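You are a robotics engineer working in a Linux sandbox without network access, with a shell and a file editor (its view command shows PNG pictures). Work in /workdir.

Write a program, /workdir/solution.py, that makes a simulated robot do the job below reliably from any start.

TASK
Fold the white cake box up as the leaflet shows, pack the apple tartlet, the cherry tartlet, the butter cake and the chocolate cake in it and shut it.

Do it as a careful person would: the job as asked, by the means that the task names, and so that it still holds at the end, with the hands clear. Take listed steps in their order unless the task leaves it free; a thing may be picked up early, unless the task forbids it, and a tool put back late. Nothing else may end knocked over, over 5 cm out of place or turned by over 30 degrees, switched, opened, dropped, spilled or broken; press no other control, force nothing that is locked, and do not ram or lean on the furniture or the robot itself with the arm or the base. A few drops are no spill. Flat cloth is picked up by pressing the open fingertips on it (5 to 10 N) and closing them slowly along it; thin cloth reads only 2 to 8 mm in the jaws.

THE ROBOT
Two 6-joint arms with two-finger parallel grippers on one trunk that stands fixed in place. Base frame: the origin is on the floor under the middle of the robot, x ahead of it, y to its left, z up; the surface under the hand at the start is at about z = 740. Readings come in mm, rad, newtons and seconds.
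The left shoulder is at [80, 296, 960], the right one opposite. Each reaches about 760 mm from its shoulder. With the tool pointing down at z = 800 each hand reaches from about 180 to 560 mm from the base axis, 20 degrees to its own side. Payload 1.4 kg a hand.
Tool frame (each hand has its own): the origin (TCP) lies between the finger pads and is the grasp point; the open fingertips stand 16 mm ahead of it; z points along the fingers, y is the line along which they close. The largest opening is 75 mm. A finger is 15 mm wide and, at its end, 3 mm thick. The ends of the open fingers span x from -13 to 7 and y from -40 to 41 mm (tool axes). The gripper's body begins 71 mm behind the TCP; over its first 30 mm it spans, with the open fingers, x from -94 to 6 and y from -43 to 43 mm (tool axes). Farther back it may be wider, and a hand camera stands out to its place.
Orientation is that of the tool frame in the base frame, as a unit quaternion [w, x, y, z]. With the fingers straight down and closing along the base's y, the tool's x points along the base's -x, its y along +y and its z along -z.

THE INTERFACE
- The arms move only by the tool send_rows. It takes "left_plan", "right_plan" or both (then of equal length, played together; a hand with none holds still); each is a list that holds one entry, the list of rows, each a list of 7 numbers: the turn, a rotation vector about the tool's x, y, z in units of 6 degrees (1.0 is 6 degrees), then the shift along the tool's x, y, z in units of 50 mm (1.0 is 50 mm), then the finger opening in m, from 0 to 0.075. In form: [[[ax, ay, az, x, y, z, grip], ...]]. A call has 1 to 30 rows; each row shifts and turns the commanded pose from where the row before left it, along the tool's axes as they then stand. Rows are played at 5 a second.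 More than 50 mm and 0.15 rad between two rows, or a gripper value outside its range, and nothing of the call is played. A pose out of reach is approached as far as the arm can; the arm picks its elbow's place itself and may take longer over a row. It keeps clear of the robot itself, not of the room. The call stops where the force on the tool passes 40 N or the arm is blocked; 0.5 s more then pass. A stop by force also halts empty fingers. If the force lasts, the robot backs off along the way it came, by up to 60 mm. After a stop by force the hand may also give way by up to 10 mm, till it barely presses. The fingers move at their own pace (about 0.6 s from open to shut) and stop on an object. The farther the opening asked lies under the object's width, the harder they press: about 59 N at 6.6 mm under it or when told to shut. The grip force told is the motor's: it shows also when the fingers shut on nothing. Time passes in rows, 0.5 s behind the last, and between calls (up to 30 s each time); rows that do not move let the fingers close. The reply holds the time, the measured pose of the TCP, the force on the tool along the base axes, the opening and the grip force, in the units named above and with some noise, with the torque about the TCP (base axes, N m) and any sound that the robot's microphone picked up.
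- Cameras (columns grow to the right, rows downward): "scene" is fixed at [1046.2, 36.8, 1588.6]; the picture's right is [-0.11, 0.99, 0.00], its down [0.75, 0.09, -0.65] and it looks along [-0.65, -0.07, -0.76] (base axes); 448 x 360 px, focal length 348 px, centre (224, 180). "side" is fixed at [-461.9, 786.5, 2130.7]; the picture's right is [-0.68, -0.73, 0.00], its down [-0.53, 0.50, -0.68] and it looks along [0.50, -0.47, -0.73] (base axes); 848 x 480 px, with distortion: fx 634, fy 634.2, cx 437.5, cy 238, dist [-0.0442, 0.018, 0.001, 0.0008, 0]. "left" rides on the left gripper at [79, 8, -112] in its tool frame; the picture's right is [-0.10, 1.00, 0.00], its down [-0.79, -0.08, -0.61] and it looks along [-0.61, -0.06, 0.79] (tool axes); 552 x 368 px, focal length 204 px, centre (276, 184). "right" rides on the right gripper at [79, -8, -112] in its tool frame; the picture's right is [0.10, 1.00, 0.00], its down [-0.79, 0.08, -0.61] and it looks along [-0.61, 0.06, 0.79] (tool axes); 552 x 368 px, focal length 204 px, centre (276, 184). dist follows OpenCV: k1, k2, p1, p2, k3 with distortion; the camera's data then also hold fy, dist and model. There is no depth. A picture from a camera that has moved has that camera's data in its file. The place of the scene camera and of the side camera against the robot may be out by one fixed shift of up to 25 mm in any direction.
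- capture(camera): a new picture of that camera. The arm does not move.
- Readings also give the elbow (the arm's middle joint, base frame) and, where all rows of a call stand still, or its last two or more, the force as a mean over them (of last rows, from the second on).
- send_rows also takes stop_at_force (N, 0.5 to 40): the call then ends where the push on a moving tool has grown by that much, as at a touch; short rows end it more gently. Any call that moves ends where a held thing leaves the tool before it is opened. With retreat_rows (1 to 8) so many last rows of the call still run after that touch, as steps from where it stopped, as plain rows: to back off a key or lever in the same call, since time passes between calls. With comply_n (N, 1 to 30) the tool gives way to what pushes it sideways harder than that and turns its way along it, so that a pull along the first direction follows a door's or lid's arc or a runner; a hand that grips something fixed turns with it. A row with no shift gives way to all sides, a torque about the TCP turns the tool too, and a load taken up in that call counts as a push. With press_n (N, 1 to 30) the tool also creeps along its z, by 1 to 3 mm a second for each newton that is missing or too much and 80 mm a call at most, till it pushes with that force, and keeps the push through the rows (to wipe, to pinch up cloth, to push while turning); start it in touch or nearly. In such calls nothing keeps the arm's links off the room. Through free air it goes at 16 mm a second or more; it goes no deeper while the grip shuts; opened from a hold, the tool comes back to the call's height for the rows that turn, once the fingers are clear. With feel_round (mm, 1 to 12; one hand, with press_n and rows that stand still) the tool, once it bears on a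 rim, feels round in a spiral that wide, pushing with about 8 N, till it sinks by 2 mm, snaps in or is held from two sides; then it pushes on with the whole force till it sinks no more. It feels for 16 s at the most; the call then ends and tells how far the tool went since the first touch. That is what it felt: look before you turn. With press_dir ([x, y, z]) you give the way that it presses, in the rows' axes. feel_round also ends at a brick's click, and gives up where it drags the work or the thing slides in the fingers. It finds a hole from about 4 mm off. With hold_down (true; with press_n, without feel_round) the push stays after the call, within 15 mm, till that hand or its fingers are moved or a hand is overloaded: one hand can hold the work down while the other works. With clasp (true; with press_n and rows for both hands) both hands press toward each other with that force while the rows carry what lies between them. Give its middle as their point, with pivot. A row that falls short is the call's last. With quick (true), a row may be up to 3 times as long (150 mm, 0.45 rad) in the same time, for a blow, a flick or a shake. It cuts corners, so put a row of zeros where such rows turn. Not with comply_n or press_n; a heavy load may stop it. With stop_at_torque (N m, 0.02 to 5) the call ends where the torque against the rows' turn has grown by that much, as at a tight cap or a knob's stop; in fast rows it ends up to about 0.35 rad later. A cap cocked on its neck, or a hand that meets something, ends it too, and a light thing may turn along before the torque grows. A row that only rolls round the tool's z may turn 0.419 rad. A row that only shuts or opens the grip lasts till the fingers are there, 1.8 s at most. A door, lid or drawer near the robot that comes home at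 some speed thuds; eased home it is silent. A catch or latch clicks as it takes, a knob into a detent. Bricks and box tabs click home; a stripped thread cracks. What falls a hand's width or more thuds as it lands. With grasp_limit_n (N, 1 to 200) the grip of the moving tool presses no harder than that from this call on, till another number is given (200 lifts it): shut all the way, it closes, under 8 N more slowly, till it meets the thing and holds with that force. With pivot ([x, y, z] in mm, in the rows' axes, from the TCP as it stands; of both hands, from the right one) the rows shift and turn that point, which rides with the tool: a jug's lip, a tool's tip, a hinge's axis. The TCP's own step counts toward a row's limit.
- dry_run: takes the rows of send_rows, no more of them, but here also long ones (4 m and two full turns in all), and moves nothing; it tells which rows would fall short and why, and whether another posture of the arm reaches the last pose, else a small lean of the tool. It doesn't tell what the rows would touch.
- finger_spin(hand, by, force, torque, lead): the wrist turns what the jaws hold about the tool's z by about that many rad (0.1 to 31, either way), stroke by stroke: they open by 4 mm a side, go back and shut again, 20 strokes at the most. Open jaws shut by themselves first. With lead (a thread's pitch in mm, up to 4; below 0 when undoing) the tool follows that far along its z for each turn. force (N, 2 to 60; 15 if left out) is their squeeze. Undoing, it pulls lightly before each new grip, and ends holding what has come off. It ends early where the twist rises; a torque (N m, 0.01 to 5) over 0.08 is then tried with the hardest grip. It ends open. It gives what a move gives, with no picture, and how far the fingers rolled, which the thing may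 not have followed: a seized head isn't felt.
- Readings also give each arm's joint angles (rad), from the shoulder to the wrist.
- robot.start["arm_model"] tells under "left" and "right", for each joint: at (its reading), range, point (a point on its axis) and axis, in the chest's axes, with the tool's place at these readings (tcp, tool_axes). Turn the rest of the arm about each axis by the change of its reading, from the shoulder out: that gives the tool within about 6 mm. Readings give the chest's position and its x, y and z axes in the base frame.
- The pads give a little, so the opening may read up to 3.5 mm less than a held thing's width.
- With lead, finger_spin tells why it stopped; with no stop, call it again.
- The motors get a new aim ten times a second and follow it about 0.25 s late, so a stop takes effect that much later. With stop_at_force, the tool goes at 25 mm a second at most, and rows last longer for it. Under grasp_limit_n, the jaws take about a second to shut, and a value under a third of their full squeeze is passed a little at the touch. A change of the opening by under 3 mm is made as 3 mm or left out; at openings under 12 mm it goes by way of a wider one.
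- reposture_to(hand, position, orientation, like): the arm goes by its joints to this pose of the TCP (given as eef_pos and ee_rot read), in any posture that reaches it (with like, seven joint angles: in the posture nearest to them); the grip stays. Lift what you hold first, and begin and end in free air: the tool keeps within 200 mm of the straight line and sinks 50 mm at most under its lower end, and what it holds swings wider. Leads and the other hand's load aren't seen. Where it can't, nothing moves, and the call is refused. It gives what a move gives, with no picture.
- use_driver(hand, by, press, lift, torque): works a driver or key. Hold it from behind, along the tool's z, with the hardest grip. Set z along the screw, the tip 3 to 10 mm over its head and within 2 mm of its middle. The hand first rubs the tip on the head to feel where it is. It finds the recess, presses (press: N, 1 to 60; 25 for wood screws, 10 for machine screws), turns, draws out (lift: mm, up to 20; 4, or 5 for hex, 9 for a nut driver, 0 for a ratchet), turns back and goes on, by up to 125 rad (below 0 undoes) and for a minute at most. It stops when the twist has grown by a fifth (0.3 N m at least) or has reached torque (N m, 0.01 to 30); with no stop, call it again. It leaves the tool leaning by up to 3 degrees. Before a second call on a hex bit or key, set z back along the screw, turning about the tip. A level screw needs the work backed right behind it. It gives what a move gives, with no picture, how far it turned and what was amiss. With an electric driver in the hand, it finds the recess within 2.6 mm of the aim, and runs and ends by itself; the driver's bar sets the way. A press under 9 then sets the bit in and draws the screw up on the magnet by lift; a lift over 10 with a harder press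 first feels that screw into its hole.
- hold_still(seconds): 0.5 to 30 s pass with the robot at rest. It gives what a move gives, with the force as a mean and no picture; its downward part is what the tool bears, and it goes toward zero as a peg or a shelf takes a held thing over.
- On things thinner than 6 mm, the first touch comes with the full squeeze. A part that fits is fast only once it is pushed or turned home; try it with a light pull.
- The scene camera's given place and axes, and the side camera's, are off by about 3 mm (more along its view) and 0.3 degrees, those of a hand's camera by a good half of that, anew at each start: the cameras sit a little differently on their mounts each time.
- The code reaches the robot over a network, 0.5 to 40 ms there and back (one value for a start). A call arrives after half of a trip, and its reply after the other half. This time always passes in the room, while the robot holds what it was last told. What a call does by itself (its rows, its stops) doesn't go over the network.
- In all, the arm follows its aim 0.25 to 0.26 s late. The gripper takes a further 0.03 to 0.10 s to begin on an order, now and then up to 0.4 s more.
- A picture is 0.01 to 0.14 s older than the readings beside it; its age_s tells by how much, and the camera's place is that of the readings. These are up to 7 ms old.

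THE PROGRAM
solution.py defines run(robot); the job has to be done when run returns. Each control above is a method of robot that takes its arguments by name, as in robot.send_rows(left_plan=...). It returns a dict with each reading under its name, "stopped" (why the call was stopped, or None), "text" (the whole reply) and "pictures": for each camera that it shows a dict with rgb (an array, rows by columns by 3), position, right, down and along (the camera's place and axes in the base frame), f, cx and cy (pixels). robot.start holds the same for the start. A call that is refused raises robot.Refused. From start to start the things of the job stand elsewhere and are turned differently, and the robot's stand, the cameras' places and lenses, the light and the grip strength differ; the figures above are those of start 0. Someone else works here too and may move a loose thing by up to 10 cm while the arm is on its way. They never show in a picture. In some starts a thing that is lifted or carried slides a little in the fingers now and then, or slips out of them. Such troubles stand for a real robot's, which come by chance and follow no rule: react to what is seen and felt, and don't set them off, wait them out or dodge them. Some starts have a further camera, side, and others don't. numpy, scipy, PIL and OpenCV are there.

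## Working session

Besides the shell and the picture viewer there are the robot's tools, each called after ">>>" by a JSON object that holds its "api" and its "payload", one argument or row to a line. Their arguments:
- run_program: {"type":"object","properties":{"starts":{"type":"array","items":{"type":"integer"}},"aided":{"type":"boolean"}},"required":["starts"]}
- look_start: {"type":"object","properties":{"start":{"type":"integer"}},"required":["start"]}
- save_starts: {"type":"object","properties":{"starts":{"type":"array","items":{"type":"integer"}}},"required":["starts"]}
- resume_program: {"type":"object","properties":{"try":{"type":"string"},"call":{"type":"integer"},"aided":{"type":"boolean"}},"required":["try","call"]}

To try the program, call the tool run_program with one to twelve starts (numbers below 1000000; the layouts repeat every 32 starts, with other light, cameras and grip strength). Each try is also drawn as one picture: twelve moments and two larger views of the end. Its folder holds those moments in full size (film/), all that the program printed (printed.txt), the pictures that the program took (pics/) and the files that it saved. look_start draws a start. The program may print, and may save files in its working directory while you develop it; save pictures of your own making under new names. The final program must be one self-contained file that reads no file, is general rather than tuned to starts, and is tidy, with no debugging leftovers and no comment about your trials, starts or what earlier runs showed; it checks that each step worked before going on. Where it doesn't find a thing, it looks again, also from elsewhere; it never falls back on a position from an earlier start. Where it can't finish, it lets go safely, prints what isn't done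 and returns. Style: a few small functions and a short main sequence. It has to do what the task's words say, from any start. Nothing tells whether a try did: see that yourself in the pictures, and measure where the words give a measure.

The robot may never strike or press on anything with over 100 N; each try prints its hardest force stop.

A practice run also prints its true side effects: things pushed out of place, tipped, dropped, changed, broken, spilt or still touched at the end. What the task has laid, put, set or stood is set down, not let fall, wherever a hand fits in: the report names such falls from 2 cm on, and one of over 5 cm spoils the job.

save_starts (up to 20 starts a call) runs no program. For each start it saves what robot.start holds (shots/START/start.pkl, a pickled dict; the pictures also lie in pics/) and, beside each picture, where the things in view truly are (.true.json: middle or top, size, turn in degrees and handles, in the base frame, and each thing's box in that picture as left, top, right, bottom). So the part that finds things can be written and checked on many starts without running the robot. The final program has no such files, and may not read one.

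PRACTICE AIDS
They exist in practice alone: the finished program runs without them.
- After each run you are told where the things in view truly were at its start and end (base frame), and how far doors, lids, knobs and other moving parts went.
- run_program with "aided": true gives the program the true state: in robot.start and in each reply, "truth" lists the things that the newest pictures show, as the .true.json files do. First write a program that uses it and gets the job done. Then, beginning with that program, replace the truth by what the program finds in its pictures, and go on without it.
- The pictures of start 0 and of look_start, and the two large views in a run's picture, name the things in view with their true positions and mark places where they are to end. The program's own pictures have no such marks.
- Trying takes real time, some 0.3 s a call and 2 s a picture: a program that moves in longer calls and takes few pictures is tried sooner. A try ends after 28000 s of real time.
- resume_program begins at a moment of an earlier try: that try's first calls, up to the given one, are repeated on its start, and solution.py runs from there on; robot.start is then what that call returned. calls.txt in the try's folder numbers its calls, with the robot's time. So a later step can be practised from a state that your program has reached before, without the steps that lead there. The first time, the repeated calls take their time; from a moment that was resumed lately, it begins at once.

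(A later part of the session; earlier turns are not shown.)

```bash
cd /workdir; awk '/STEP shut/{f=1} f' runs/097_start5182/log.txt | sed 's/l[bf]e=[^ ]*//g; s/r[bf]e=[^ ]*//g; s/ [lr]s=[^ ]*//g; s/inn=[^ ]*//; s/top=[^ ]*//; s/fro=[^ ]*//' | cut -c1-260 | head -120
```

```text
STEP shut lid 1327.0
SAVED 602 at call 602
plan move [363.  26. -30.] [360.  50. -20.]
  look605 122 144 264 [-1.3  0.3 -0.  -0.   0.2 -0.1] fla:74~2/0 
 608 pinched off [ 2.2 -2.3 -1.4] [-0.3 -0.2 -0.4] F [-0.7 -1.7 -0.2] w 2.2 50.1 oF [0.5 1.2 0.5] | [370.  18. 742. -32.   0.] bac=39.0      rw=95.8 
  look611 105 133 269 [ 4.7  0.1  0.3 -0.   0.6 -0.2] fla:74~2/0 
 612 moved off [ 0.6 -1.9 -5.2] [-0.5  0.1 -0.1] F [ 1.8  2.7 -1.3] w 34.0 0.1 oF [0.7 1.1 0.1] | [369.  40. 741. -22.   0.] bac=39.0       rw=95.8 
plan move [367.  47. -21.] [380.  75. -10.]
  look614 207 222 367 [-0.8  0.4 -0.1 -0.1  0.2  0.1] fla:74~2/0 
 617 pinched off [ 1.7 -1.9 -1.1] [-0.1 -0.1 -0.1] F [-0.5 -0.8  0.7] w 2.2 49.6 oF [-0.1 -0.5 -0.1] | [374.  39. 741. -22.   0.] bac=38.9       
  look620 154 160 347 [ 3.8  0.9  0.7 -0.1  0.5  0. ] fla:74~2/0 
 621 moved off [ 0.8 -1.2 -4.5] [-0.4 -0.1  0. ] F [ 1.3  1.7 -0.1] w 34.0 0.0 oF [0.6 0.3 0.6] | [390.  66. 741. -11.   0.] bac=38.8      
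plan move [386.  73. -11.] [380.  75.   0.]
  look623 176 195 364 [-0.2 -0.4 -0.1 -0.1  0.1  0.1] fla:74~2/0 
 626 pinched off [ 0.1 -2.9 -1.5] [-0.3  0.4 -0.4] F [-1.4 -1.9  0.2] w 2.2 50.6 oF [1.4 0.4 0.6] | [393.  66. 742. -12.   0.] bac=38.7      
  look629 182 193 381 [-0.1 -0.8  2.5 -0.1  1.  -0.2] rbe:95~1/91 fla:74~2/63 
 630 moved off [-0.4 -1.4 -5. ] [-0.3 -0.  -0. ] F [ 2.1  2.3 -0.8] w 34.0 0.0 oF [ 0.6  0.3 -0.2] | [390.  68. 741.  -2.   0.] fla=63.1      
plan shut the lid ('left', 0.0) ('right', 2.5)
  look632 118 123 180 [-0.8  0.3  0.1 -0.1 -0.   0.2] fla:74~2/63 
 634 holding off [ 0.6 -2.1 -1.1] [-0.6  0.2 -0.3] F [ 0.  -0.8 10.8] w 0.0 37.9 oF [1.2 0.  0.3] | [390.  68. 741.  -2.   0.]       
   more 0.0
   more -0.1
   more -1.0
   more -1.4
   more -1.9
 642 over off [-1.6 -2.9 -0. ] [-1.5  0.5  0.3] F [-0.2  1.3  1.9] w 75.1 0.1 oF [ 0.1 -0.6 12.5] | [390.  68. 741.  -2.   0.] bac=90.6 fla=63.1     lid=57.5   
 644 cupped off [-0.6  1.6 -2.7] [0.3 0.2 0.1] F [-0.   0.8  1.7] w 61.0 0.4 oF [ 0.1 -0.4 12.6] | [390.  68. 741.  -2.   0.] bac=90.6 fla=63.1     lid=59.6   
  look648 169 173 173 [ 0.9  1.9  0.1  0.  -0.   0.2] fla:63~1/63 lid:61~1/60 
  look650 171 175 176 [ 0.1  0.3 -0.4  0.1  0.   0.1] fla:63~1/63 lid:61~1/60 
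 652 touch -1.3 off [-0.3 -2.4 -2.9] [-0.2  0.5 -0.3] F [-0.8 -1.1  0.8] w 0.0 38.0 oF [ 2.  -0.1  1.3] | [390.  68. 741.  -2.   0.] bac=90.6 fla=63.1    lw=87.0 lid=60.0  rw=95.7 
 654 flap [0. 0. 0.] [0. 0. 0.] bac:89.5 fla:66.6 lid:61.7 off [-0.4 -2.7 -2. ] [-0.2  0.4 -0.4] F [-0.2 -1.   0.8] w 0.0 37.8 oF [0.7 0.  0.4] | [390.  68. 741.  -2.   0.] bac=90.5 fla=66.0    lid=60.1   rw=95.7 
 656 flap [0.  0.3 0.2] [ 0.  -0.  -0.1] bac:89.0 fla:72.5 lid:62.4 off [-0.6 -1.9 -3.6] [-0.2  0.3 -0.4] F [ 0.2 -0.8  0.9] w 0.0 37.8 oF [1.7 0.1 0.3] | [390.  68. 741.  -2.   0.] bac=90.5 fla=74.0     lid=60.6   
 658 flap [0.  0.5 0.6] [0. 0. 0.] bac:88.4 fla:78.4 lid:63.1 off [-0.7 -0.9 -3.2] [ 0.   0.1 -0.2] F [-1.5 -2.8  2.3] w 0.0 37.5 oF [ 0.7 -0.2  0.7] | [390.  68. 741.  -2.   0.] bac=90.4 fla=80.7     lid=60.7   
 660 flap [0.  0.6 1. ] [0.  0.1 0.1] bac:87.9 fla:84.3 lid:63.7 off [-0.7 -0.4 -2.6] [ 0.2  0.2 -0.2] F [-1.2 -2.1  0.6] w 0.0 37.6 oF [1.8 2.  0.3] | [390.  68. 741.  -2.   0.] bac=90.4 fla=87.3     lid=60.7   
 662 flap [0.  0.7 1.3] [0.  0.1 0.2] bac:87.3 fla:90.2 lid:64.4 off [ 1.7  4.1 -0.4] [ 0.9 -0.5  0.1] F [ 0.7 -1.8  1.1] w 0.0 37.9 oF [ 2.5  1.9 -0.7] | [390.  68. 741.  -2.   0.] bac=89.8 fla=98.9     lid=61.2   
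 664 flap [0.  0.2 1.3] [0.  0.1 0.3] bac:86.7 fla:96.1 lid:65.1 off [3.7 4.5 3.1] [ 1.3 -0.9  0. ] F [-1.3 -3.7  1. ] w 0.0 38.1 oF [1.9 2.6 0.1] | [390.  68. 741.  -2.   0.] bac=89.7 fla=104.3    lid=61.2   rw=95.7 
 666 flap [ 0.  -0.3  1. ] [0.  0.1 0.3] bac:86.2 fla:102.0 lid:65.8 off [2.4 4.2 2.5] [ 1.2 -0.7  0.2] F [-1.5 -4.4  0.9] w 0.0 37.8 oF [0.2 2.9 1.6] | [390.  68. 741.  -2.   0.] bac=89.4 fla=110.4     lid=61.7   
 668 flap [ 0.  -0.8  0.7] [0.  0.2 0.3] bac:86.0 fla:104.0 lid:67.9 off [3.  4.7 3.1] [ 1.4 -0.9  0.2] F [-0.1 -3.5  2.7] w 0.0 38.1 oF [1.5 3.5 0.8] | [390.  68. 741.  -2.   0.] bac=89.5 fla=112.9     lid=61.9   
 670 flap [ 0.  -1.3  0.4] [0.  0.1 0.1] bac:86.0 fla:104.0 lid:71.7 off [-1.1  3.9 -0. ] [0.5 0.2 0.3] F [-0.5 -1.9  2.1] w 0.0 37.9 oF [-0.7  2.9  1.4] | [390.  68. 741.  -2.   0.] bac=90.2 fla=114.2     lid=65.5   
 672 flap [ 0.  -1.8  0.4] [0. 0. 0.] bac:86.0 fla:104.0 lid:75.4 off [-2.5  4.3  0.8] [0.6 0.1 0.5] F [ 1.6 -1.3  0.4] w 0.0 38.4 oF [0.5 2.3 2. ] | [390.  68. 741.  -2.   0.] bac=88.6 fla=113.5     lid=72.0   
 674 flap [ 0.  -2.3  0.3] [0. 0. 0.] bac:86.0 fla:104.0 lid:79.2 off [-1.9  3.3  0.5] [0.5 0.1 0.4] F [-0.8 -2.   0. ] w 0.0 37.5 oF [0.3 1.7 2.2] | [390.  68. 741.  -2.   0.] bac=88.4 fla=111.6     lid=76.3   
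 676 flap [ 0.  -2.7  0.2] [0.  0.1 0.1] bac:86.0 fla:104.0 lid:83.0 off [2.8 3.  7.2] [ 1.1 -0.8  0.3] F [ 0.  -2.2  1.8] w 0.0 37.9 oF [0.1 2.3 3.2] | [390.  68. 741.  -2.   0.] bac=86.4 fla=109.5     lid=81.9   
  look677 112 122 146 [ 0.9  1.2 -0.5  0.1  0.   0.1] fla:104~8/110 lid:83~1/82 
   rim 74.5
 679 out off [-1.6 -1.6 -3.9] [-0.3  0.3 -0.1] F [ 1.9  0.8 -0.5] w 0.0 38.1 oF [1.4 1.5 1.5] | [389.  69. 741.  -2.   0.] bac=86.3 fla=91.8     lid=82.5   
  look680 115 128 136 [-1.7 -1.5 -0.8  0.   0.1 -0.4] rbe:95~1/89 lbe:94~1/89 fla:103~7/92 lid:83~1/82 
 683 home off [-3.  -7.5 -5.2] [-2.3  1.2 -1. ] F [-1.5 -3.1 15.8] w 0.0 38.2 oF [ 1.7  0.2 -0.3] | [389.  69. 741.  -2.   0.] bac=87.9 fla=85.4     lid=93.1   
 687 shut off [ 2.2 -2.3 -3.5] [-0.5  0.4 -0.6] F [ 1.9  0.2 -0.6] w 0.0 38.1 oF [-0.1 -0.4 -0.4] | [389.  69. 741.  -2.   0.] bac=87.6 fla=85.2     lid=93.4   
  look691 200 236 306 [-3.7 -0.5 -0.8 -0.  -0.  -0. ] lbe:94~1/89 bac:88~1/0 fla:86~8/85 lid:93~8/93 
  look693 65 84 87 [ 0.2 -2.1 -2.3  0.2  0.  -0.1] rbe:95~1/90 lbe:94~1/89 fla:86~8/0 lid:93~8/93 
  look698 249 283 341 [ 5.2  3.3  3.2 -0.  -0.2  0.3] bac:87~1/88 fla:87~8/85 lid:79~1/93 
  look700 73 101 159 [-1.9 -2.2 -2.4  0.2 -0.1 -0.1] rbe:95~1/90 lbe:94~1/89 fla:87~8/0 lid:80~1/93 
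survey [380.2  78.   -0.9] [389.  69. 741.  -2.   0.] low 3 tall 5
TROUBLE only 80.0
STEP shut lid 1471.1
SAVED 702 at call 702
plan press the lid home ('left', 0.0)
  look705 70 79 165 [ 1.7  1.6  1.1 -0.   0.   0.1] fla:89~8/85 lid:80~1/93 
 707 pressed off [-2.8  2.  -9.2] [-0.   1.2 -0. ] F [ 1.3 -1.3 11.4] w 0.0 38.5 oF [-0.4 -0.  -0.2] | [389.  69. 741.  -2.   0.] fla=83.7    lw=87.8 lid=95.2  rw=95.4 
 710 locked 2 off [-0.2  2.  -4.2] [-0.   0.6 -0.1] F [ 0.2 -0.5 -1.6] w 0.0 38.6 oF [ 0.7  0.9 -0.4] | [389.  69. 741.  -2.   0.] fla=83.7    lw=87.8 lid=95.2  rw=95.4 
  look714 224 253 315 [ 3.5 -0.4 -1.6 -0.1  0.3 -0.1] lbe:94~1/89 bac:88~2/0 fla:86~8/84 lid:95~8/95 
  look716 93 111 126 [ 0.4 -1.5 -1.8  0.1  0.   0.1] rbe:95~1/89 lbe:94~1/89 fla:86~8/0 lid:95~8/95 
  look721 255 274 343 [ 4.7  2.5  2.5 -0.  -0.1  0.1] bac:86~1/88 fla:87~8/84 lid:79~1/95 
  look723 47 69 161 none
survey [379.3  76.4  -0.9] [389.  69. 741.  -2.   0.] low 3 tall 5
TROUBLE only 79.2
STEP shut lid 1533.8
SAVED 725 at call 725
plan press the lid home ('left', 0.0)
  look728 72 77 170 [ 0.9  1.7  1.2 -0.   0.   0. ] fla:89~8/84 lid:80~1/95 BELIED
TROUBLE the box is not as expected
  look735 210 230 292 [ 0.2 -0.1 -0.2  0.   0.2 -0.2] lbe:94~1/89 bac:87~1/0 fla:87~8/84 lid:86~1/95 
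  look737 202 275 275 [-1.2 -2.9 -2.9  0.  -0.2  0.3] rbe:95~1/89 lbe:94~1/89 fla:87~8/0 lid:88~1/95 
  look742 214 233 274 [ 0.6 -1.9 -1.4  0.   0.   0. ] lbe:94~1/89 bac:86~1/88 fla:87~8/84 lid:88~1/95 
  look744 82 94 186 [-1.2  0.2 -0.1  0.  -0.1 -0. ] rbe:95~1/89 lbe:94~1/89 fla:87~8/0 lid:88~1/95 
survey [383.1  77.4  -0.9] [389.  69. 741.  -2.   0.] low 3 tall 5
```

```bash
cd /workdir; cat tools/bel.py; python3 tools/bel.py 097_start5182 691 698 700 721
```

```text
"""bel.py run_start n...: outline points that belie the fitted box -> view/a.png"""
import sys, pickle; sys.path.insert(0,'/workdir')
import numpy as np, cv2, solution as S
from solution import *
out=[]
for a in sys.argv[1:]:
    if 'start' in a: run = a; continue
    d=pickle.load(open(f'/workdir/runs/{run}/look{int(a):03d}.pkl','rb')); v=View(d['pic']); img=np.ascontiguousarray(d['pic']['rgb'])
    v.stats=()
    fit = v.fit(d['C'], d['S'], d['angles'], d['free'], NEAR); C, ang = (nudge(d['C'], fit[0]), fit[2]) if fit else (d['C'], d['angles'])
    for rings in faces(np.eye(4), ang)[1::3]:
        cv2.polylines(img,[np.int32(np.clip(v.pixels(r,C),-3e3,3e3)) for r in rings],True,(255,0,0),1)
    poses, n = panel_poses(inv(C), ang), 0
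    for name, P, o in v.outline(C, ang):
        uv = v.pixels(apply(poses[name], P), np.eye(4))
        across = uv[:, None] + o[:, None] * np.arange(-7, 6)[:, None]
        even = np.ptp(np.log(sample(v.rgb, across) + 8), axis=1).max(1) < 0.2
        for p in uv[even & (sample(np.float32(v.table), across).min(1) > 0.5)]:
            cv2.circle(img, tuple(map(int, p)), 2, (0, 255, 0), -1); n += 1
    print(run, a, v.stats, 'bare', n, brief(true_angles(d['truth'])), '| est', brief(ang))
    cv2.putText(img,a,(5,20),0,0.7,(255,255,0),2); out.append(img)
while len(out)%2 and len(out)>1: out.append(0*out[0])
cv2.imwrite('/workdir/view/a.png', np.vstack([np.hstack(out[i:i+2]) for i in range(0,len(out),2)])[...,::-1])
097_start5182 691 (np.int64(205), np.int64(240), 305) bare 0 fla=85.2 fro=89.4 inn=90.2 lbe=89.4 lfe=89.6 ls=89.3 lw=87.7 lid=93.4 rfe=89.6 top=90.1 | est bac=87.6 cak=4.0 fla=86.0 fro=90.0 inn=90.0 lbe=94.1 lfe=90.0 ls=90.0 lw=90.9 lid=93.3 rbe=95.0 rfe=90.0 rs=90.0 rw=94.9 tab=2.0 top=90.0
097_start5182 698 (np.int64(252), np.int64(286), 343) bare 1 bac=87.6 fla=85.2 fro=89.4 inn=90.2 ls=89.3 lw=87.7 lid=93.4 rs=90.1 rw=95.4 top=90.1 | est bac=86.9 cak=4.0 fla=86.8 fro=90.0 inn=90.0 lbe=94.1 lfe=90.0 ls=90.0 lw=90.9 lid=79.5 rbe=95.0 rfe=90.0 rs=90.0 rw=94.9 tab=2.0 top=90.0
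097_start5182 700 (np.int64(75), np.int64(98), 155) bare 0 bac=87.6 lbe=89.4 ls=89.3 lw=87.7 lid=93.4 rbe=89.5 rs=90.1 rw=95.4 top=90.1 | est bac=86.8 cak=4.0 fla=86.9 fro=90.0 inn=90.0 lbe=94.1 lfe=90.0 ls=90.0 lw=90.9 lid=79.9 rbe=95.0 rfe=90.0 rs=90.0 rw=94.9 tab=2.0 top=90.0
097_start5182 721 (np.int64(247), np.int64(267), 330) bare 2 bac=87.5 fla=83.7 fro=89.4 inn=90.1 ls=89.7 lw=87.8 lid=95.2 rs=90.1 rw=95.4 top=89.6 | est bac=86.4 cak=4.0 fla=86.6 fro=90.0 inn=90.0 lbe=94.1 lfe=90.0 ls=90.0 lw=90.8 lid=79.3 rbe=95.0 rfe=90.0 rs=90.0 rw=94.9 tab=2.0 top=90.0
```

```bash
cd /workdir; cat src/d_vis.py src/f_find.py
```

```text
def rim(outline, step=4.0):
    """Points along an outline, and its direction at each."""
    corners = np.c_[outline, np.zeros(len(outline))]
    sides = [(a, b, int(np.linalg.norm(b - a) / step)) for a, b in zip(corners, np.roll(corners, -1, 0))]
    return np.array([(a + (b - a) * (k + 0.5) / n, unit(b - a)) for a, b, n in sides for k in range(n)]).swapaxes(0, 1)


RIMS = {name: rim(panel[3]) for name, panel in PANELS.items()}
RIMS['floor'] = np.hstack([RIMS['floor'], *map(rim, SLOTS)])
CAKE_HEIGHT, CELL = 18.0, 4.0
GRID = np.stack(np.meshgrid(np.arange(0, 1100, CELL), np.arange(-760, 760, CELL), [TABLE]), -1)[:, :, 0]
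MIDDLE = GRID[None, np.linalg.norm(GRID[..., :2] - (430, 0), axis=-1) < 220]


def blueness(rgb):
    return np.log((rgb[..., 2] + 8) / (rgb[..., 0] + 8))


def sample(image, uv, border=cv2.BORDER_REPLICATE):
    return cv2.remap(image, *np.moveaxis(uv, -1, 0).astype(np.float32), cv2.INTER_LINEAR, borderMode=border)


def over(layer, kernel):
    """How well a kernel agrees with a layer at each place."""
    return cv2.filter2D(np.float32(layer), -1, kernel, borderType=cv2.BORDER_CONSTANT)


def grown(mask, by):
    """The mask grown by so many pixels, or shrunk if that is below 0."""
    disc = cv2.getStructuringElement(cv2.MORPH_ELLIPSE, (2 * abs(by) + 1,) * 2)
    return (cv2.dilate if by > 0 else cv2.erode)(mask.astype(np.uint8), disc) > 0


def draw(shape, panels):
    """A mask of polygons, each given as rings in pixels."""
    mask = np.zeros(shape, np.uint8)
    for rings in panels:
        cv2.fillPoly(mask, [np.int32(8 * np.clip(ring, -2e4, 2e4)) for ring in rings], 1, shift=3)
    return mask


def faces(box, state):
    """Both faces and the middle of every panel, as rings of corners."""
    return [[apply(T, np.c_[ring, np.full(len(ring), z)]) for ring in [PANELS[name][3]] + SLOTS * (name == 'floor')]
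            for name, T in panel_poses(box, state).items() for z in (-SKIN, 0, SKIN)]


class View:
    """A picture with its camera's pose, sorted by colour into the blue table, the white card, and warm-coloured things.
    The brightest colour that this camera has seen in the middle of the table is taken for white."""

    def __init__(self, pic, white=np.zeros(3)):
        self.pose = pose(pic['position'], square([pic['right'], pic['down'], pic['along']]).T)
        self.focus, self.centre = pic['f'], np.array([pic['cx'], pic['cy']]) - 0.5
        rgb = cv2.GaussianBlur(pic['rgb'].astype(np.float32), (0, 0), 0.7)
        middle = self.at(rgb, MIDDLE)[0]
        self.white = max(white, np.median(middle[np.argsort(middle.min(1))[-400:]], 0), key=min)
        self.rgb = rgb * np.float32((self.white.mean() + 1) / (self.white + 1))
        self.shape, blue = self.rgb.shape[:2], blueness(self.rgb)
        bluish = (blue > 0.2) & (self.rgb[..., 2] > 70)
        table, light = np.median(np.r_[0.4, blue[bluish]]), np.median(np.r_[120, self.rgb[bluish, 2]])
        self.table = (blue > 0.55 * table) & (self.rgb[..., 2] > max(60, 0.37 * light))
        self.warm = (blue < -0.2) & (self.rgb[..., 0] > 70)
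        card = (blue < 0.35 * table) & (blue > -0.3) & (self.rgb.min(2) > 75)
        self.evidence = 1.0 * grown(card, -2) - grown(self.table, -2)

    def pixels(self, points, camera=None):
        """Where points lie in the picture, for the camera's own pose or another."""
        d = apply(inv(self.pose if camera is None else camera), points)
        return self.focus * d[..., :2] / np.maximum(d[..., 2:], 5.0) + self.centre

    def at(self, layer, points=GRID):
        """A layer of the picture as seen at points in the room; 0 outside the picture."""
        return sample(layer.astype(np.float32), np.clip(self.pixels(points), -9, 9e3), cv2.BORDER_CONSTANT)

    def silhouette(self, box, state, camera=None):
        return draw(self.shape, [[self.pixels(ring, camera) for ring in rings] for rings in faces(box, state)])

    def belies(self, camera, state):
        """Whether the bare table runs on unbroken across the box's outline, for a camera at that pose in the box's frame."""
        poses, bare = panel_poses(inv(camera), state), 0
        for name, P, out in self.outline(camera, state):
            across = self.pixels(apply(poses[name], P), np.eye(4))[:, None] + out[:, None] * np.arange(-7, 6)[:, None]
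            even = np.ptp(np.log(sample(self.rgb, across) + 8), axis=1).max(1) < 0.2
            bare += np.sum(even & (sample(np.float32(self.table), across).min(1) > 0.5))
        return bare > 9

    def telling(self, box, state, loose, camera):
        """How well a picture from that pose would show the loose panels move."""
        shapes = ([self.silhouette(box, {**state, name: state.get(name, 0) + by}, camera) for by in (-4, 4)] for name in loose)
        return np.mean([np.sqrt(np.sum(a != b)) for a, b in shapes])

    def search(self, place, state, within):
        """The places within a distance of this one where the box's shape fits the picture best, the best first."""
        evidence, eye, found = self.at(self.evidence), self.pose[:3, 3], []
        cast = lambda P: (eye + (P - eye) * (eye[2] - TABLE) / np.maximum(eye[2] - P[:, 2:], 20))[:, :2]
        for yaw in range(-180, 180, 4):
            panels = faces(on_table(*place[:2], yaw), state)[1::3]
            shape = draw((201, 201), [[(cast(ring) - place[:2]) / CELL + 100 for ring in rings] for rings in panels]) > 0
            inner, outer = shape & ~grown(shape, -6), grown(shape, 4) & ~shape
            fit = over(evidence, sum(k * part / (1 + part.sum()) for k, part in ((1, shape), (1, inner), (-2, outer))))
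            fit -= 9 * (np.linalg.norm(GRID[..., :2] - place[:2], axis=-1) > within)
            found.append((fit.max(), *GRID.reshape(-1, 3)[fit.argmax(), :2], yaw))
        peaks = [f for k, f in enumerate(found) if f[0] >= max(found[(k + d) % len(found)][0] for d in range(-5, 6))]
        yield from (np.array(f[1:]) for f in sorted(peaks, reverse=True)[:2])

    def cakes(self, around):
        """The warm-coloured cylinders of a cake's size whose tops are near a point and at its height:
        how sure they are, how much green they have, and their places."""
        steps = np.arange(-100, 101) * 1.5
        grid, near = around + np.stack(np.meshgrid(steps, steps, [0]), -1)[:, :, 0], steps[80:121] + 1j * steps[80:121, None]
        ring, disc = np.exp(2j * np.angle(near) - (np.abs(near) - 24.5) ** 2 / 4), np.abs(near) < 21

        def edged(depth, arc):
            light = np.log(self.at(self.rgb, grid - depth * Z) + 12)
            slope = (cv2.Sobel(light, -1, 1, 0) + 1j * cv2.Sobel(light, -1, 0, 1)) ** 2
            edge = slope.sum(2) / (np.abs(slope).sum(2) + 0.3)
            return sum(over(part(edge), part(arc) / np.abs(arc).sum()) for part in (np.real, np.imag))

        foot = ring * (np.real(near * complex(*(self.pose[:2, 3] - around[:2])).conjugate()) >= 0)
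        fit, rgb = 0.68 * edged(0, ring) + 0.32 * edged(CAKE_HEIGHT, foot), self.at(self.rgb, grid)
        warm, green = (over(layer, disc / disc.sum()) for layer in (rgb[..., 0] > 1.2 * rgb[..., 2], rgb[..., 1]))
        peaks = (fit > 0.36) & (warm > 0.6) & (fit == cv2.dilate(fit, np.ones((25, 25))))
        return list(zip(fit[peaks], green[peaks], grid[peaks]))

    def outline(self, camera, state):
        """The points of the panels' rims that lie on the box's silhouette: panel, places in it, outward directions in the picture."""
        mask, found = 255 * self.silhouette(np.eye(4), state, camera), []
        for (name, T), face in itertools.product(panel_poses(np.eye(4), state).items(), (SKIN * Z, -SKIN * Z)):
            (P, along), C = RIMS[name], inv(T) @ camera
            uv, ahead, inward, behind = (self.pixels(P + face + d, C) for d in (0, along, np.cross(Z, along), -2 * face))
            out = (ahead - uv)[:, ::-1] * (1, -1) / (np.linalg.norm(ahead - uv, axis=1)[:, None] + 1e-9)
            out *= np.sign(np.sum(out * (uv - inward), 1))[:, None]
            ok = (apply(inv(C), P)[:, 2] > 30) & np.all((uv > 4) & (uv + 5 < self.shape[::-1]), 1) & (np.sum(out * (uv - behind), 1) >= 0)
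            ok &= sample(mask, (uv + 2.2 * out)[None])[0] < 60
            if ok.any():
                found.append((name, P[ok] + face, out[ok]))
        return found

    def edges(self, uv, out, reach):
        """How far out from each point the best step from card to table lies, and whether there is one."""
        steps = np.arange(-reach - 3, reach + 3.01, 0.5)
        rgb = sample(self.rgb, uv[:, None] + out[:, None] * steps[:, None])
        inner, outer, slope = rgb[:, :-12], rgb[:, 12:], rgb[:, 5:-7, 0] - rgb[:, 7:-5, 0]
        ok = (blueness(outer) - blueness(inner) > 0.15) & (inner[..., 0] > np.maximum(1.15 * outer[..., 0], 60))
        ok &= (outer[..., 2] > 0.25 * inner[..., 2]) & (inner[..., 2] > 0.75 * inner[..., 0])
        score = ok * slope * (1 - 0.5 * (steps[6:-6] / reach) ** 2)
        i, k = np.arange(len(uv)), np.clip(score.argmax(1), 1, score.shape[1] - 2)
        a, b, c = (slope[i, k + d] for d in (-1, 0, 1))
        return steps[6 + k] + np.clip(0.25 * (a - c) / np.minimum(a - 2 * b + c, -1e-3), -0.5, 0.5), score[i, k] > 6

    def fit(self, camera, cover, state, free, reaches):
        """Lay the model's outline on the picture's. Given are the camera's pose in the box's frame with its covariance, and
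        the spreads of the angles to be measured. Returns the camera's nudge, its covariance, the new state and spreads, or None."""
        prior = np.diag(np.r_[np.zeros(6), 1 / np.square(list(free.values()))])
        prior[:6, :6] = np.linalg.inv(cover)
        guess = lambda x: (nudge(camera, x), {**state, **{name: state.get(name, 0) + by for name, by in zip(free, x[6:])}})

        def where(x):
            C, angles = guess(x)
            poses = panel_poses(inv(C), angles)
            return self.pixels(np.vstack([apply(poses[name], P) for name, P, _ in points]), np.eye(4))

        x = np.zeros(len(prior))
        for reach in reaches:
            points = self.outline(*guess(x))
            if not points:
                return None
            out, uv, dx = np.vstack([p[2] for p in points]), where(x), 0 * x
            off, seen = self.edges(uv, out, reach)
            J = np.stack([np.sum((where(x + 0.05 * e) - uv) * out, 1) / 0.05 for e in np.eye(len(x))], 1)
            for k in range(8):
                weight = 0.5 * seen / (1 + ((off - J @ dx) / max(0.6, reach / (2 + k))) ** 2)
                H = (J.T * weight) @ J + prior
                dx = np.linalg.solve(H, (J.T * weight) @ off - prior @ x)
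            x = x + dx
        good = np.sum(seen & (np.abs(off - J @ dx) < 1.2))
        self.stats = good, seen.sum(), len(seen)
        if good >= max(30, 0.7 * seen.sum(), 0.15 * len(seen)):
            cover = np.linalg.inv(H)
            return x[:6], cover[:6, :6], guess(x)[1], dict(zip(free, np.sqrt(np.diag(cover)[6:]).clip(1.2)))


def likeliest(views, box, state, loose):
    """The state with the loose panels at the angles that explain the pictures best, and how well.
    Panels that hang together are varied together. The ears of a loose side do not fold themselves, and they stand alike."""
    unfolded = [name for name in loose[1:] if 'ear' in name and state.get(name, 0) < 20]
    twins = [name for name in unfolded if PANELS[name][0] == loose[0]]
    best, spans = state, {name: (-40 * ('ear' in name), 11 if name in unfolded else 111) for name in loose}

    def worth(guess):
        odd = sum(abs(guess.get(name, 0) - state.get(name, 0)) for name in loose) + 2 * np.ptp([guess.get(name, 0) for name in twins] or 0)
        return sum(view.evidence[view.silhouette(box, guess) > 0].sum() - 3 * odd for view in views)

    for names, step in [(pair, 10) for pair in zip(loose, loose[1:])] + [([name], 3) for name in loose]:
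        choices = itertools.product(*(range(*spans[name], step) for name in names))
        best = max([best] + [{**best, **dict(zip(names, angles))} for angles in choices], key=worth)
    return best, worth(best)
def viewing(rig, arm, target, distance, yaw):
    """Ways to look at a point from that far, with the hand turned by about yaw from the way to its base."""
    sight, scene = turn(Y, -14) @ Z, rig.scene()
    for lean, more, extra in itertools.product(range(0, 51, 10), (0, -20, 20), (0, 50, 100)):
        R = arm.leaning(target, lean, yaw + more)
        yield arm, lean / 5 + abs(more) / 10 + extra / 20, [(tool_at(target, R, HAND[0, :3] + (distance + extra) * sight), 75, scene)]


def face(rig, arm, target, distance, yaw=0):
    """Turn a hand's camera on a point of the table, if there is a way."""
    best = rig.ranked(viewing(rig, arm, np.r_[target[:2], TABLE], distance, yaw), rig.body(rig.other(arm)))
    if best:
        rig.travel(arm, best[0][1][2][0][0], 75)
    return bool(best)


def sight(rig, arm, loose, earlier):
    """A view of the whole box. If the box is not found, the hand looks from other places."""
    for shift, yaw in (((0, 0), 0), ((0, 0), 40), ((0, 160), -20), ((0, -160), 20), ((120, 0), -40)):
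        view = face(rig, arm, rig.place[:2] + shift, 320, yaw) and rig.search(arm, loose, earlier)
        if view:
            return view
    raise Trouble('the box is not to be seen')


def inspect(rig, *loose):
    """Measure panels from where they stand out best against the table, till the first of them is known well.
    A surprise takes a second view."""
    middle, options, views = apply(rig.box, [0, np.mean([np.mean(PANELS[name][3], 0)[1] for name in loose]) / 2, 0]), [], []
    for arm, x, y in itertools.product(rig.arms, (-90, 0, 90), (-90, 0, 90)):
        eye = rig.eyes[arm]
        for _, (_, _, ((T, *_),)) in rig.ranked(viewing(rig, arm, middle + (x, y, 0), 220, 0), least=5)[:1]:
            options.append((eye.telling(rig.box, rig.angles, loose, T @ eye.mount), arm, T))
    expected, sure = rig.angles, False
    for _ in range(3 if options else 0):
        _, arm, T = max(options, key=lambda option: option[0])
        log('  inspect', arm.name, max(o[0] for o in options))
        rig.make_room(rig.other(arm))
        rig.travel(arm, T, 75)
        if view := rig.search(arm, loose, views, expected):
            views, sure = [*views, view], sure or rig.doubt[loose[0]] < 2.5
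        if sure and (views[1:] or abs(rig.angles[loose[0]] - expected[loose[0]]) < 13):
            break
        options = [option for option in options if np.linalg.norm((option[2] - T)[:, 3]) > 110] or options
    if not sure:
        raise Trouble(f'the {loose[0]} is not to be seen')


def cells(points):
    return (points[:, :2] - GRID[0, 0, :2]) / CELL


def outlines(mask):
    """The outlines, on the table, of a mask over the grid."""
    rings = cv2.findContours(np.uint8(mask), cv2.RETR_EXTERNAL, cv2.CHAIN_APPROX_SIMPLE)[0]
    return [np.float32(CELL * ring[:, 0] + GRID[0, 0, :2]) for ring in rings]


def walls(ring):
    """Upright blocks along those sides of an outline that are within reach."""
    corners, middle = cv2.approxPolyDP(ring, 12, True)[:, 0], dots([(350, y, TABLE) for y in (-150, 0, 150)])
    for a, b in zip(corners, np.roll(corners, -1, 0)):
        wall = block(on_table(*a, np.degrees(np.arctan2(*(b - a)[::-1]))), (0, -5, 0), (np.linalg.norm(b - a), 5, 300))
        if room(middle, wall) < 450:
            yield wall


def chart(rig, views):
    """Map the table and what stands on it: that is wherever no view shows the table, but for the box.
    Small warm-coloured things are low boards with cakes; large ones are taken to be tall. What is hidden now stays on the map."""
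    bare = sum(view.at(grown(grown(view.table, -1), 1)) for view in views) > 0.5
    bare |= grown(draw(bare.shape, [[cells(rings[0])] for rings in faces(rig.box, rig.angles)]), 2)
    new = rig.table is None
    if new:
        rig.table = cv2.convexHull(max(outlines(grown(bare, -4)), key=cv2.contourArea))[:, 0]
    taken, warm = draw(bare.shape, [[cells(rig.table)]]) & ~bare, sum(view.at(view.warm) for view in views) > 0.5
    before, rig.low = rig.low, []
    for ring in outlines(grown(grown(taken, -4), 4)):
        centre, size, yaw = cv2.minAreaRect(ring)
        if np.prod(size) < 5e4 and rig.inland(centre) > 30 and warm[draw(bare.shape, [[cells(ring)]]) > 0].mean() > 0.2:
            rig.low.append(block(on_table(*centre, yaw), np.r_[size, 0] / -2 - (3, 3, 0), np.r_[size, 56] / 2 + (3, 3, 0)))
        elif new and np.prod(size) > 2e4:
            rig.tall += walls(ring)
    hidden = dots(GRID[grown(taken, -2)] + 14 * Z)[:, None]
    hidden = hidden[room(hidden, rig.low) > 0]
    rig.low += [low for low in before if np.sum(room(hidden, low) < 0) * CELL ** 2 > 1.5 * low[0, 4] * low[1, 4]]


def survey(rig, loose=()):
    """Find the box and chart the table. The first time, more views also teach how the arms differ from their readings."""
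    rig.clear()
    views, loose = [], () if rig.table is None else loose
    for arm in rig.arms:
        views.append(sight(rig, arm, loose, views))
        beside = (470, -320 * SIGN[arm.name])
        for target, distance, yaw in [(rig.place, 220, 55), (rig.place, 220, -55)] * (rig.table is None) + [(beside, 340, 0)]:
            if face(rig, arm, target, distance, yaw):
                views.append(rig.snap(arm))
                rig.match(views[-1], rig.place, (0.5, 0.2), FAR if rig.table is None else NEAR)
        rig.park(arm)
        views.append(rig.snap(arm))
    chart(rig, views)
    rig.lost = False
    note_views(rig, views)


def spot_cakes(rig):
    """Look into the box and at the low things, if need be from more sides.
    Returns the cakes' tops: those on the left first, and there the lighter."""
    found, places = [], [np.r_[rig.place[:2], TABLE + 21]] + [np.r_[-b[:, 3] @ b[:, :2], TABLE + 26] for b in rig.low]
    elsewhere = [np.array([x, y, TABLE + 26]) for y in (330, -330) for x in (350, 550)]
    for yaw, more in ((0, []), (60, elsewhere), (-60, [])):
        for place in places + more:
            arm = rig.arms[int(place[1] > 0)]
            rig.make_room(rig.other(arm))
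            if face(rig, arm, place, 250, yaw):
                found += rig.snap(arm).cakes(place); note_cake(rig, rig.last, place)
        cakes = []
        for sure, green, top in sorted(found, key=lambda cake: -cake[0]):
            if sure > 0.43 and all(np.linalg.norm(top - other) > 42 for *_, other in cakes):
                cakes.append((top[1] < rig.place[1], -green, top))
        log('cakes seen', *[(round(float(f[0]), 2), f[2][:2].round()) for f in found])
        if len(cakes) >= 4:
            return [top for *_, top in sorted(cakes[:4], key=lambda cake: cake[:2])]
        places += [top for *_, top in cakes if cdist([top], places).min() > 70]
    raise Trouble('not all four cakes are to be seen')
```

View /workdir/view/a.png

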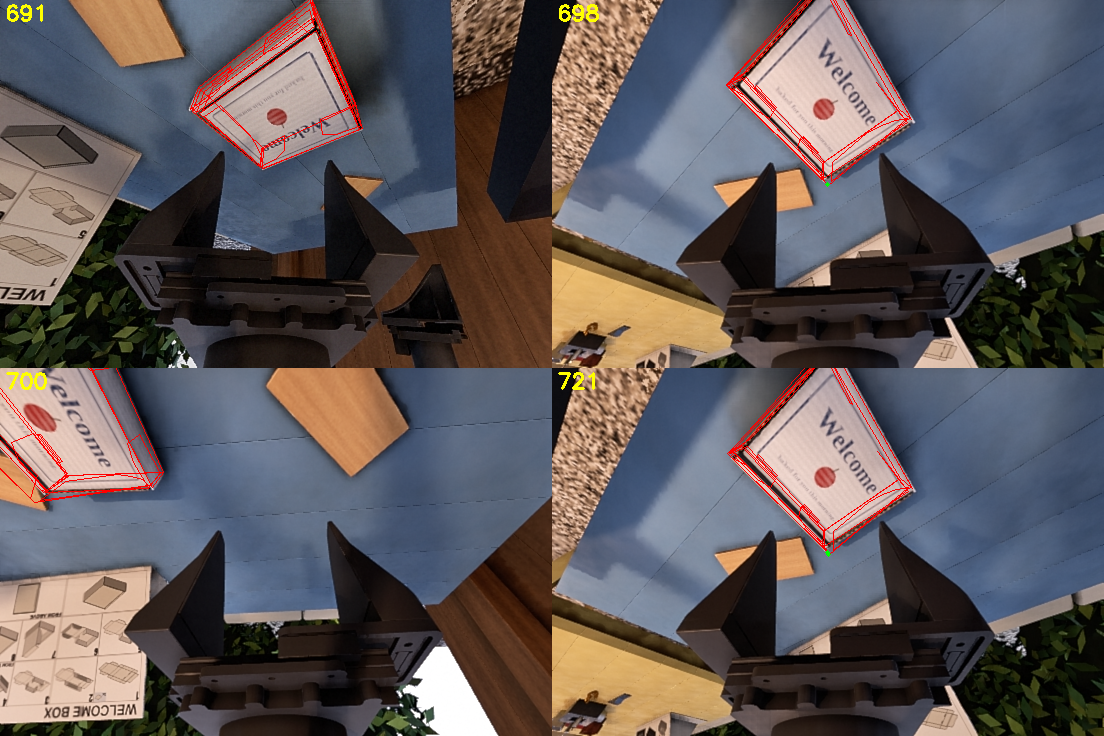

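```bash
cd /workdir; cat src/e_rig.py
```

```text
NO_PUSH = np.zeros(3)
TOP = block(np.eye(4), (100, -2000, 600), (2000, 2000, TABLE))
AMPLE = 20.0
LIGHT, FULL = 3, 200  # Limits of the grip.
NEAR, FAR = (12, 8, 5, 3, 3), (24, 16, 10, 6, 4, 3)


class Rig:
    """Both arms, what is known of the box and of the things round it, and moves that keep clear of them."""

    def __init__(self, robot):
        self.robot = robot
        self.arms = [Arm(robot.start, name) for name in SIGN]
        self.place, self.angles, self.doubt = np.array([420.0, 0, 0]), {}, {}
        self.eyes = {arm: self.view(arm, robot.start) for arm in self.arms}
        self.table, self.tall, self.low = None, [], []
        self.cover = np.diag(np.r_[99, 99, 30, Arm.SPREAD, Arm.SPREAD] ** 2)
        self.holder, self.clicks, self.tries, self.lost = None, 0, 0, True
        self.random = np.random.default_rng(0)

    @property
    def box(self):
        return on_table(*self.place)

    def other(self, arm):
        return self.arms[arm is self.arms[0]]

    def inland(self, point):
        """How far a point is in from the table's edge."""
        return cv2.pointPolygonTest(self.table, point[:2], True)

    def scene(self, without=(), box=None, **angles):
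        """The box's panels as blocks, with some creases at other angles."""
        blocks = panel_blocks(self.box if box is None else box, {**self.angles, **angles})
        return blocks, blocks[[name not in without for name in BRICK_NAMES]]

    def margin(self, arm, q, width, scene, others=NO_LOAD, T=None):
        """How freely the arm stands at q, in mm; below 0 it cannot stand there."""
        fingers, hand, links, hull = arm.balls(q, width, T)
        things = [*STAND, *self.tall, *self.low]
        own = np.linalg.norm(hand[..., None, :3] - links[..., None, 4:, :3], axis=-1) - hand[..., 3:] - links[..., None, 4:, 3]
        return np.min([2.5 * arm.slack(q), room(hull[..., len(JAWS):, :], [TOP, *things, *scene[0]]) - 5, room(fingers, things) - 3,
                       4 * room(fingers, scene[1]), 4 * ((fingers[..., 2] - fingers[..., 3]).min(-1) - TABLE + 7),
                       own.min((-1, -2)) + 10, room(hull, STAND) - 10, apart(hull, others) - 15], 0)

    def body(self, arm, q=None):
        """The balls of an arm, both where it stands and where it is sent, or else at q."""
        return arm.balls(np.array([arm.aim, arm.beyond] if q is None else q), 0)[3].reshape(-1, 4)

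    def swept(self, option):
        """The balls of an option's arm at all its stations: where they are, and where they are sent to make their push."""
        arm, _, stations = option[:3]
        qs = arm.joints(np.array([station[0] for station in stations]))
        sent = [q + arm.give(q, station[3]) if station[3:] else q for q, station in zip(qs, stations)]
        return self.body(arm, np.array([qs, sent])).reshape(2, -1, 4)

    def ranked(self, options, others=NO_LOAD, least=0):
        """Those options (arm, cost, [(pose, opening, scene, perhaps a push)], details) that have the least margin asked,
        with their scores, the best first. After a failure the scores are partly drawn by lot, so that another way gets its turn."""
        options, groups = list(options), collections.defaultdict(list)
        margins = np.full(len(options), AMPLE)
        for k, (arm, _, stations, *_) in enumerate(options):
            for T, width, scene, *push in stations[-1:] + stations[:-1]:
                groups[arm, width, id(scene)].append((k, T, push[0] if push else NO_PUSH, scene))
        for (arm, width, _), group in groups.items():
            if alive := [member[:3] for member in group if margins[member[0]] >= least]:
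                ks, T, pushes = map(np.array, zip(*alive))
                q = arm.joints(T)
                margin = 2.5 * arm.slack(q)
                if (within := margin >= least).any():
                    margin[within] = self.margin(arm, q[within], width, group[0][3], others, T[within])
                if (within := (margin >= least) & pushes.any(1)).any():
                    sent = arm.balls(q[within] + arm.give(q[within], pushes[within]), 0)[3]
                    margin[within] = np.minimum(margin[within], 3 * (room(sent, STAND) - 14))
                np.minimum.at(margins, ks, margin)
        scored = [(margin - option[1] - 4 * self.tries * self.random.random(), option)
                  for margin, option in zip(margins, options) if margin >= least]
        return sorted(scored, key=lambda pair: -pair[0])

    def hear(self, reply):
        self.clicks += str(reply.get('heard')).count('click')
        for arm in self.arms:
            arm.hear(reply)

    def wait(self, seconds):
        self.hear(self.robot.hold_still(seconds=seconds))

    def play(self, plans, **options):
        """Run each arm in plans through its steps (joint angles, opening, push); tell whether all were played."""
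        while all(plans.values()):
            sent, rows = {arm: [(arm.sent, arm.aim)] for arm in plans}, {arm: [] for arm in plans}
            for arm, steps in plans.items():
                for step in steps[:30]:
                    rows[arm].append(arm.row(*step))
                    sent[arm].append((arm.sent, arm.aim))
            try:
                self.reply = self.robot.send_rows(**{arm.name + '_plan': [rows[arm]] for arm in plans}, **options)
            except self.robot.Refused as refusal:
                for arm in plans:
                    arm.sent, arm.aim = sent[arm][0]
                raise Trouble('a move was refused') from refusal
            self.hear(self.reply)
            notes = ' '.join(str(self.reply[key]) for key in self.reply if 'out of reach' in key)
            short = re.search(r'row (\d+).*short by ([\d.]+) mm', notes)
            done = 30
            if self.reply['stopped']:
                log('STOP', self.reply['stopped'])
                for arm in plans:
                    arm.rebase()
                slid = re.search(r'row (\d+).*left the tool', self.reply['stopped'])
                if slid and len(arm.load):
                    arm.load = NO_LOAD
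                    return False
                if not slid:
                    return False
                done = int(slid[1]) - 1
            elif short:
                log('SHORT', short[0])
                for arm in plans:
                    (before, arm.aim), (after, _) = sent[arm][int(short[1]) - 1:][:2]
                    step = gap(before, after)
                    arm.sent = nudge(before, step * max(0, 1 - float(short[2]) / (np.linalg.norm(step[:3]) + 0.1)))
                return False
            plans = {arm: steps[done:] for arm, steps in plans.items()}
        return True

    def together(self, moves, **options):
        """Move each arm in moves through its (poses, openings, pushes)."""
        plans = {arm: list(zip(arm.joints(np.array(poses)), np.broadcast_to(arm.grip if grip is None else grip, len(poses)),
                               np.broadcast_to(push, (len(poses), 3))))
                 for arm, (poses, grip, push) in moves.items()}
        if not self.play(plans, **options):
            raise Trouble('an arm was stopped')

    def move(self, arm, poses, grip=None, push=NO_PUSH, **options):
        self.together({arm: (poses, grip, push)}, **options)

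    def go(self, arm, T, grip=None, push=NO_PUSH, step=15.0, **options):
        self.move(arm, line(arm.true(arm.aim), T, step), grip, push, **options)

    def route(self, arm, goal, width):
        """Joint angles along a free way to the goal: straight if possible, else by way of higher places."""
        scene, others, ends = self.scene(), self.body(self.other(arm)), np.array([arm.aim, goal])
        places, leeway = arm.true(ends)[:, :3, 3], np.minimum(self.margin(arm, ends, width, scene, others), 15) - 2

        def leg(a, b):
            n = int(max(np.abs(b - a).max() / 0.12, np.abs(b - a)[:5].sum() / 0.16, np.abs(b - a)[:3].sum() / 0.075)) + 1
            return np.r_[np.linspace(a, b, n + 1)[1:], [b]]

        def via(q, reach):
            T = pose(self.random.normal([-0.2 * reach, 0, reach], reach / 3)) @ arm.true(q)
            return arm.joints(nudge(T, np.r_[0, 0, 0, self.random.normal(0, reach / 8, 3)]))

        for attempt in range(300):
            a, b = (via(q, self.random.uniform(40, 90 + attempt % 150 * 3)) for q in ends)
            stops = np.array([arm.aim, *([], [b], [a], [a, b])[min(attempt, 3)], goal])
            if arm.slack(stops[1:-1]).min(initial=9) > 3:
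                qs = np.vstack([leg(*pair) for pair in zip(stops, stops[1:])])
                wanted = np.minimum((leeway + 0.2 * cdist(arm.true(qs)[:, :3, 3], places)).min(1), 2.5 * arm.slack(qs) - 0.1)
                if np.all(self.margin(arm, qs, width, scene, others) >= np.minimum(wanted, 35 if attempt < 150 else 10)):
                    return qs
        raise Trouble(f'no free way for the {arm.name} arm')

    def travel(self, arm, T, grip=None):
        grip = arm.grip if grip is None else grip
        way = self.route(arm, arm.joints(T), max(grip, len(arm.load) and arm.width))
        if not self.play({arm: [(q, grip, NO_PUSH) for q in way]}, grasp_limit_n=LIGHT if len(arm.load) else FULL):
            raise Trouble(f'the {arm.name} arm was stopped on its way')
        if arm.settle():
            log('RESYNC', arm.name, np.degrees(arm.q - arm.aim))
            self.play({arm: [(arm.aim, grip, NO_PUSH)] * 2})

    def park(self, arm):
        """Take an arm out of the way: once the table is charted, as far to its side as there is room."""
        homes = np.array([tool_at([270, -y * SIGN[arm.name], TABLE + 190], DOWN) for y in (300, 350, 400)[:1 if self.table is None else 3]])
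        home = homes[np.argmax(np.minimum(self.margin(arm, arm.joints(homes), 75, self.scene()), AMPLE) + np.arange(len(homes)))]
        if np.abs(arm.joints(home) - arm.aim).max() > 0.05:
            self.travel(arm, home)

    def make_room(self, arm):
        """Park an arm; if the other is in its way, that one first."""
        try:
            self.park(arm)
        except Trouble:
            self.park(self.other(arm))
            self.park(arm)

    def clear(self):
        for arm in self.arms:
            self.make_room(arm)

    def view(self, arm, reply):
        """A view from a hand's camera, placed where that truly is."""
        view = View(reply['pictures'][arm.name], arm.white); self.last = view
        view.arm, view.mount, arm.white = arm, inv(arm.read) @ view.pose, view.white
        view.pic = reply['pictures'][arm.name]
        arm.errors[25:] = 0
        view.pose = nudge(arm.true() @ view.mount, arm.errors[19:25])
        return view

    def snap(self, arm):
        reply = self.robot.capture(camera=arm.name)
        self.truth = reply.get('truth')
        return self.view(arm, reply)

    def expect(self, angles, doubt):
        """Take creases to stand at these angles, give or take so many degrees."""
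        self.angles = {**self.angles, **angles}
        self.doubt.update(dict.fromkeys(angles, doubt))

    def match(self, view, place, drift, reaches):
        """Fit the box to a view, and learn from that where the box, its panels and the arm are. Tells whether it fitted."""
        arm, n, cover = view.arm, len(Arm.SPREAD), self.cover.copy()
        own = np.arange(n) + 3 + n * self.arms.index(arm)
        cover[own[25:]] = cover[:, own[25:]] = 0
        cover[own[25:], own[25:]] = Arm.SPREAD[25:] ** 2
        cover[:3, :3] += np.diag(np.square([drift[0], drift[0], drift[1]]))
        camera = lambda x: inv(on_table(*x[:3])) @ nudge(arm.true(x=x[own]) @ view.mount, x[own[19:25]])
        x = np.r_[place, self.arms[0].errors, self.arms[1].errors]
        C, J = camera(x), np.zeros((6, len(x)))
        for i in (0, 1, 2, *own):
            J[:, i] = gap(C, camera(x + 0.01 * (np.arange(len(x)) == i))) / 0.01
        S = J @ cover @ J.T
        fit = view.fit(C, S, self.angles, self.doubt, reaches)
        record(self, view, C, S, self.doubt, fit)
        if not fit or view.belies(nudge(C, fit[0]), fit[2]):
            return False
        shift, spread, self.angles, self.doubt = fit
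        K = cover @ J.T @ np.linalg.inv(S)
        x += K @ shift
        x += K @ gap(camera(x), nudge(C, shift))
        self.cover = cover - K @ (S - spread) @ K.T
        self.place, self.arms[0].errors, self.arms[1].errors = x[:3], x[3:3 + n], x[3 + n:]
        view.pose = self.box @ camera(x)
        return True

    def look(self, arm, drift=(0.5, 0.2)):
        """Check the box from where the hand is. It may have moved by about so many mm and degrees."""
        view = self.snap(arm)
        if not self.match(view, self.place, drift, NEAR) and view.belies(inv(self.box) @ view.pose, self.angles) and self.tries < 4:
            raise Trouble('the box is not as expected')

    def search(self, arm, loose, earlier, expected=None):
        """Find the box wherever it is in the hand's picture, and, with the earlier views, how its loose panels stand.
        A new place has to explain the pictures better than the known one."""
        view, angles, known, least = self.snap(arm), self.angles, self.table is not None, -np.inf
        self.doubt.update({name: min(8, 3 * self.doubt[name]) if earlier else 8 for name in loose})
        for place in itertools.chain([self.place] * known, view.search(self.place, angles, 170 if known else 400)):
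            self.angles, worth = likeliest([*earlier, view], on_table(*place), expected or angles, loose)
            least, drift = (worth, (5, 2)) if place is self.place else (least, (60, 15))
            if worth >= least and self.match(view, place, drift, FAR):
                return view
        self.angles = angles
```

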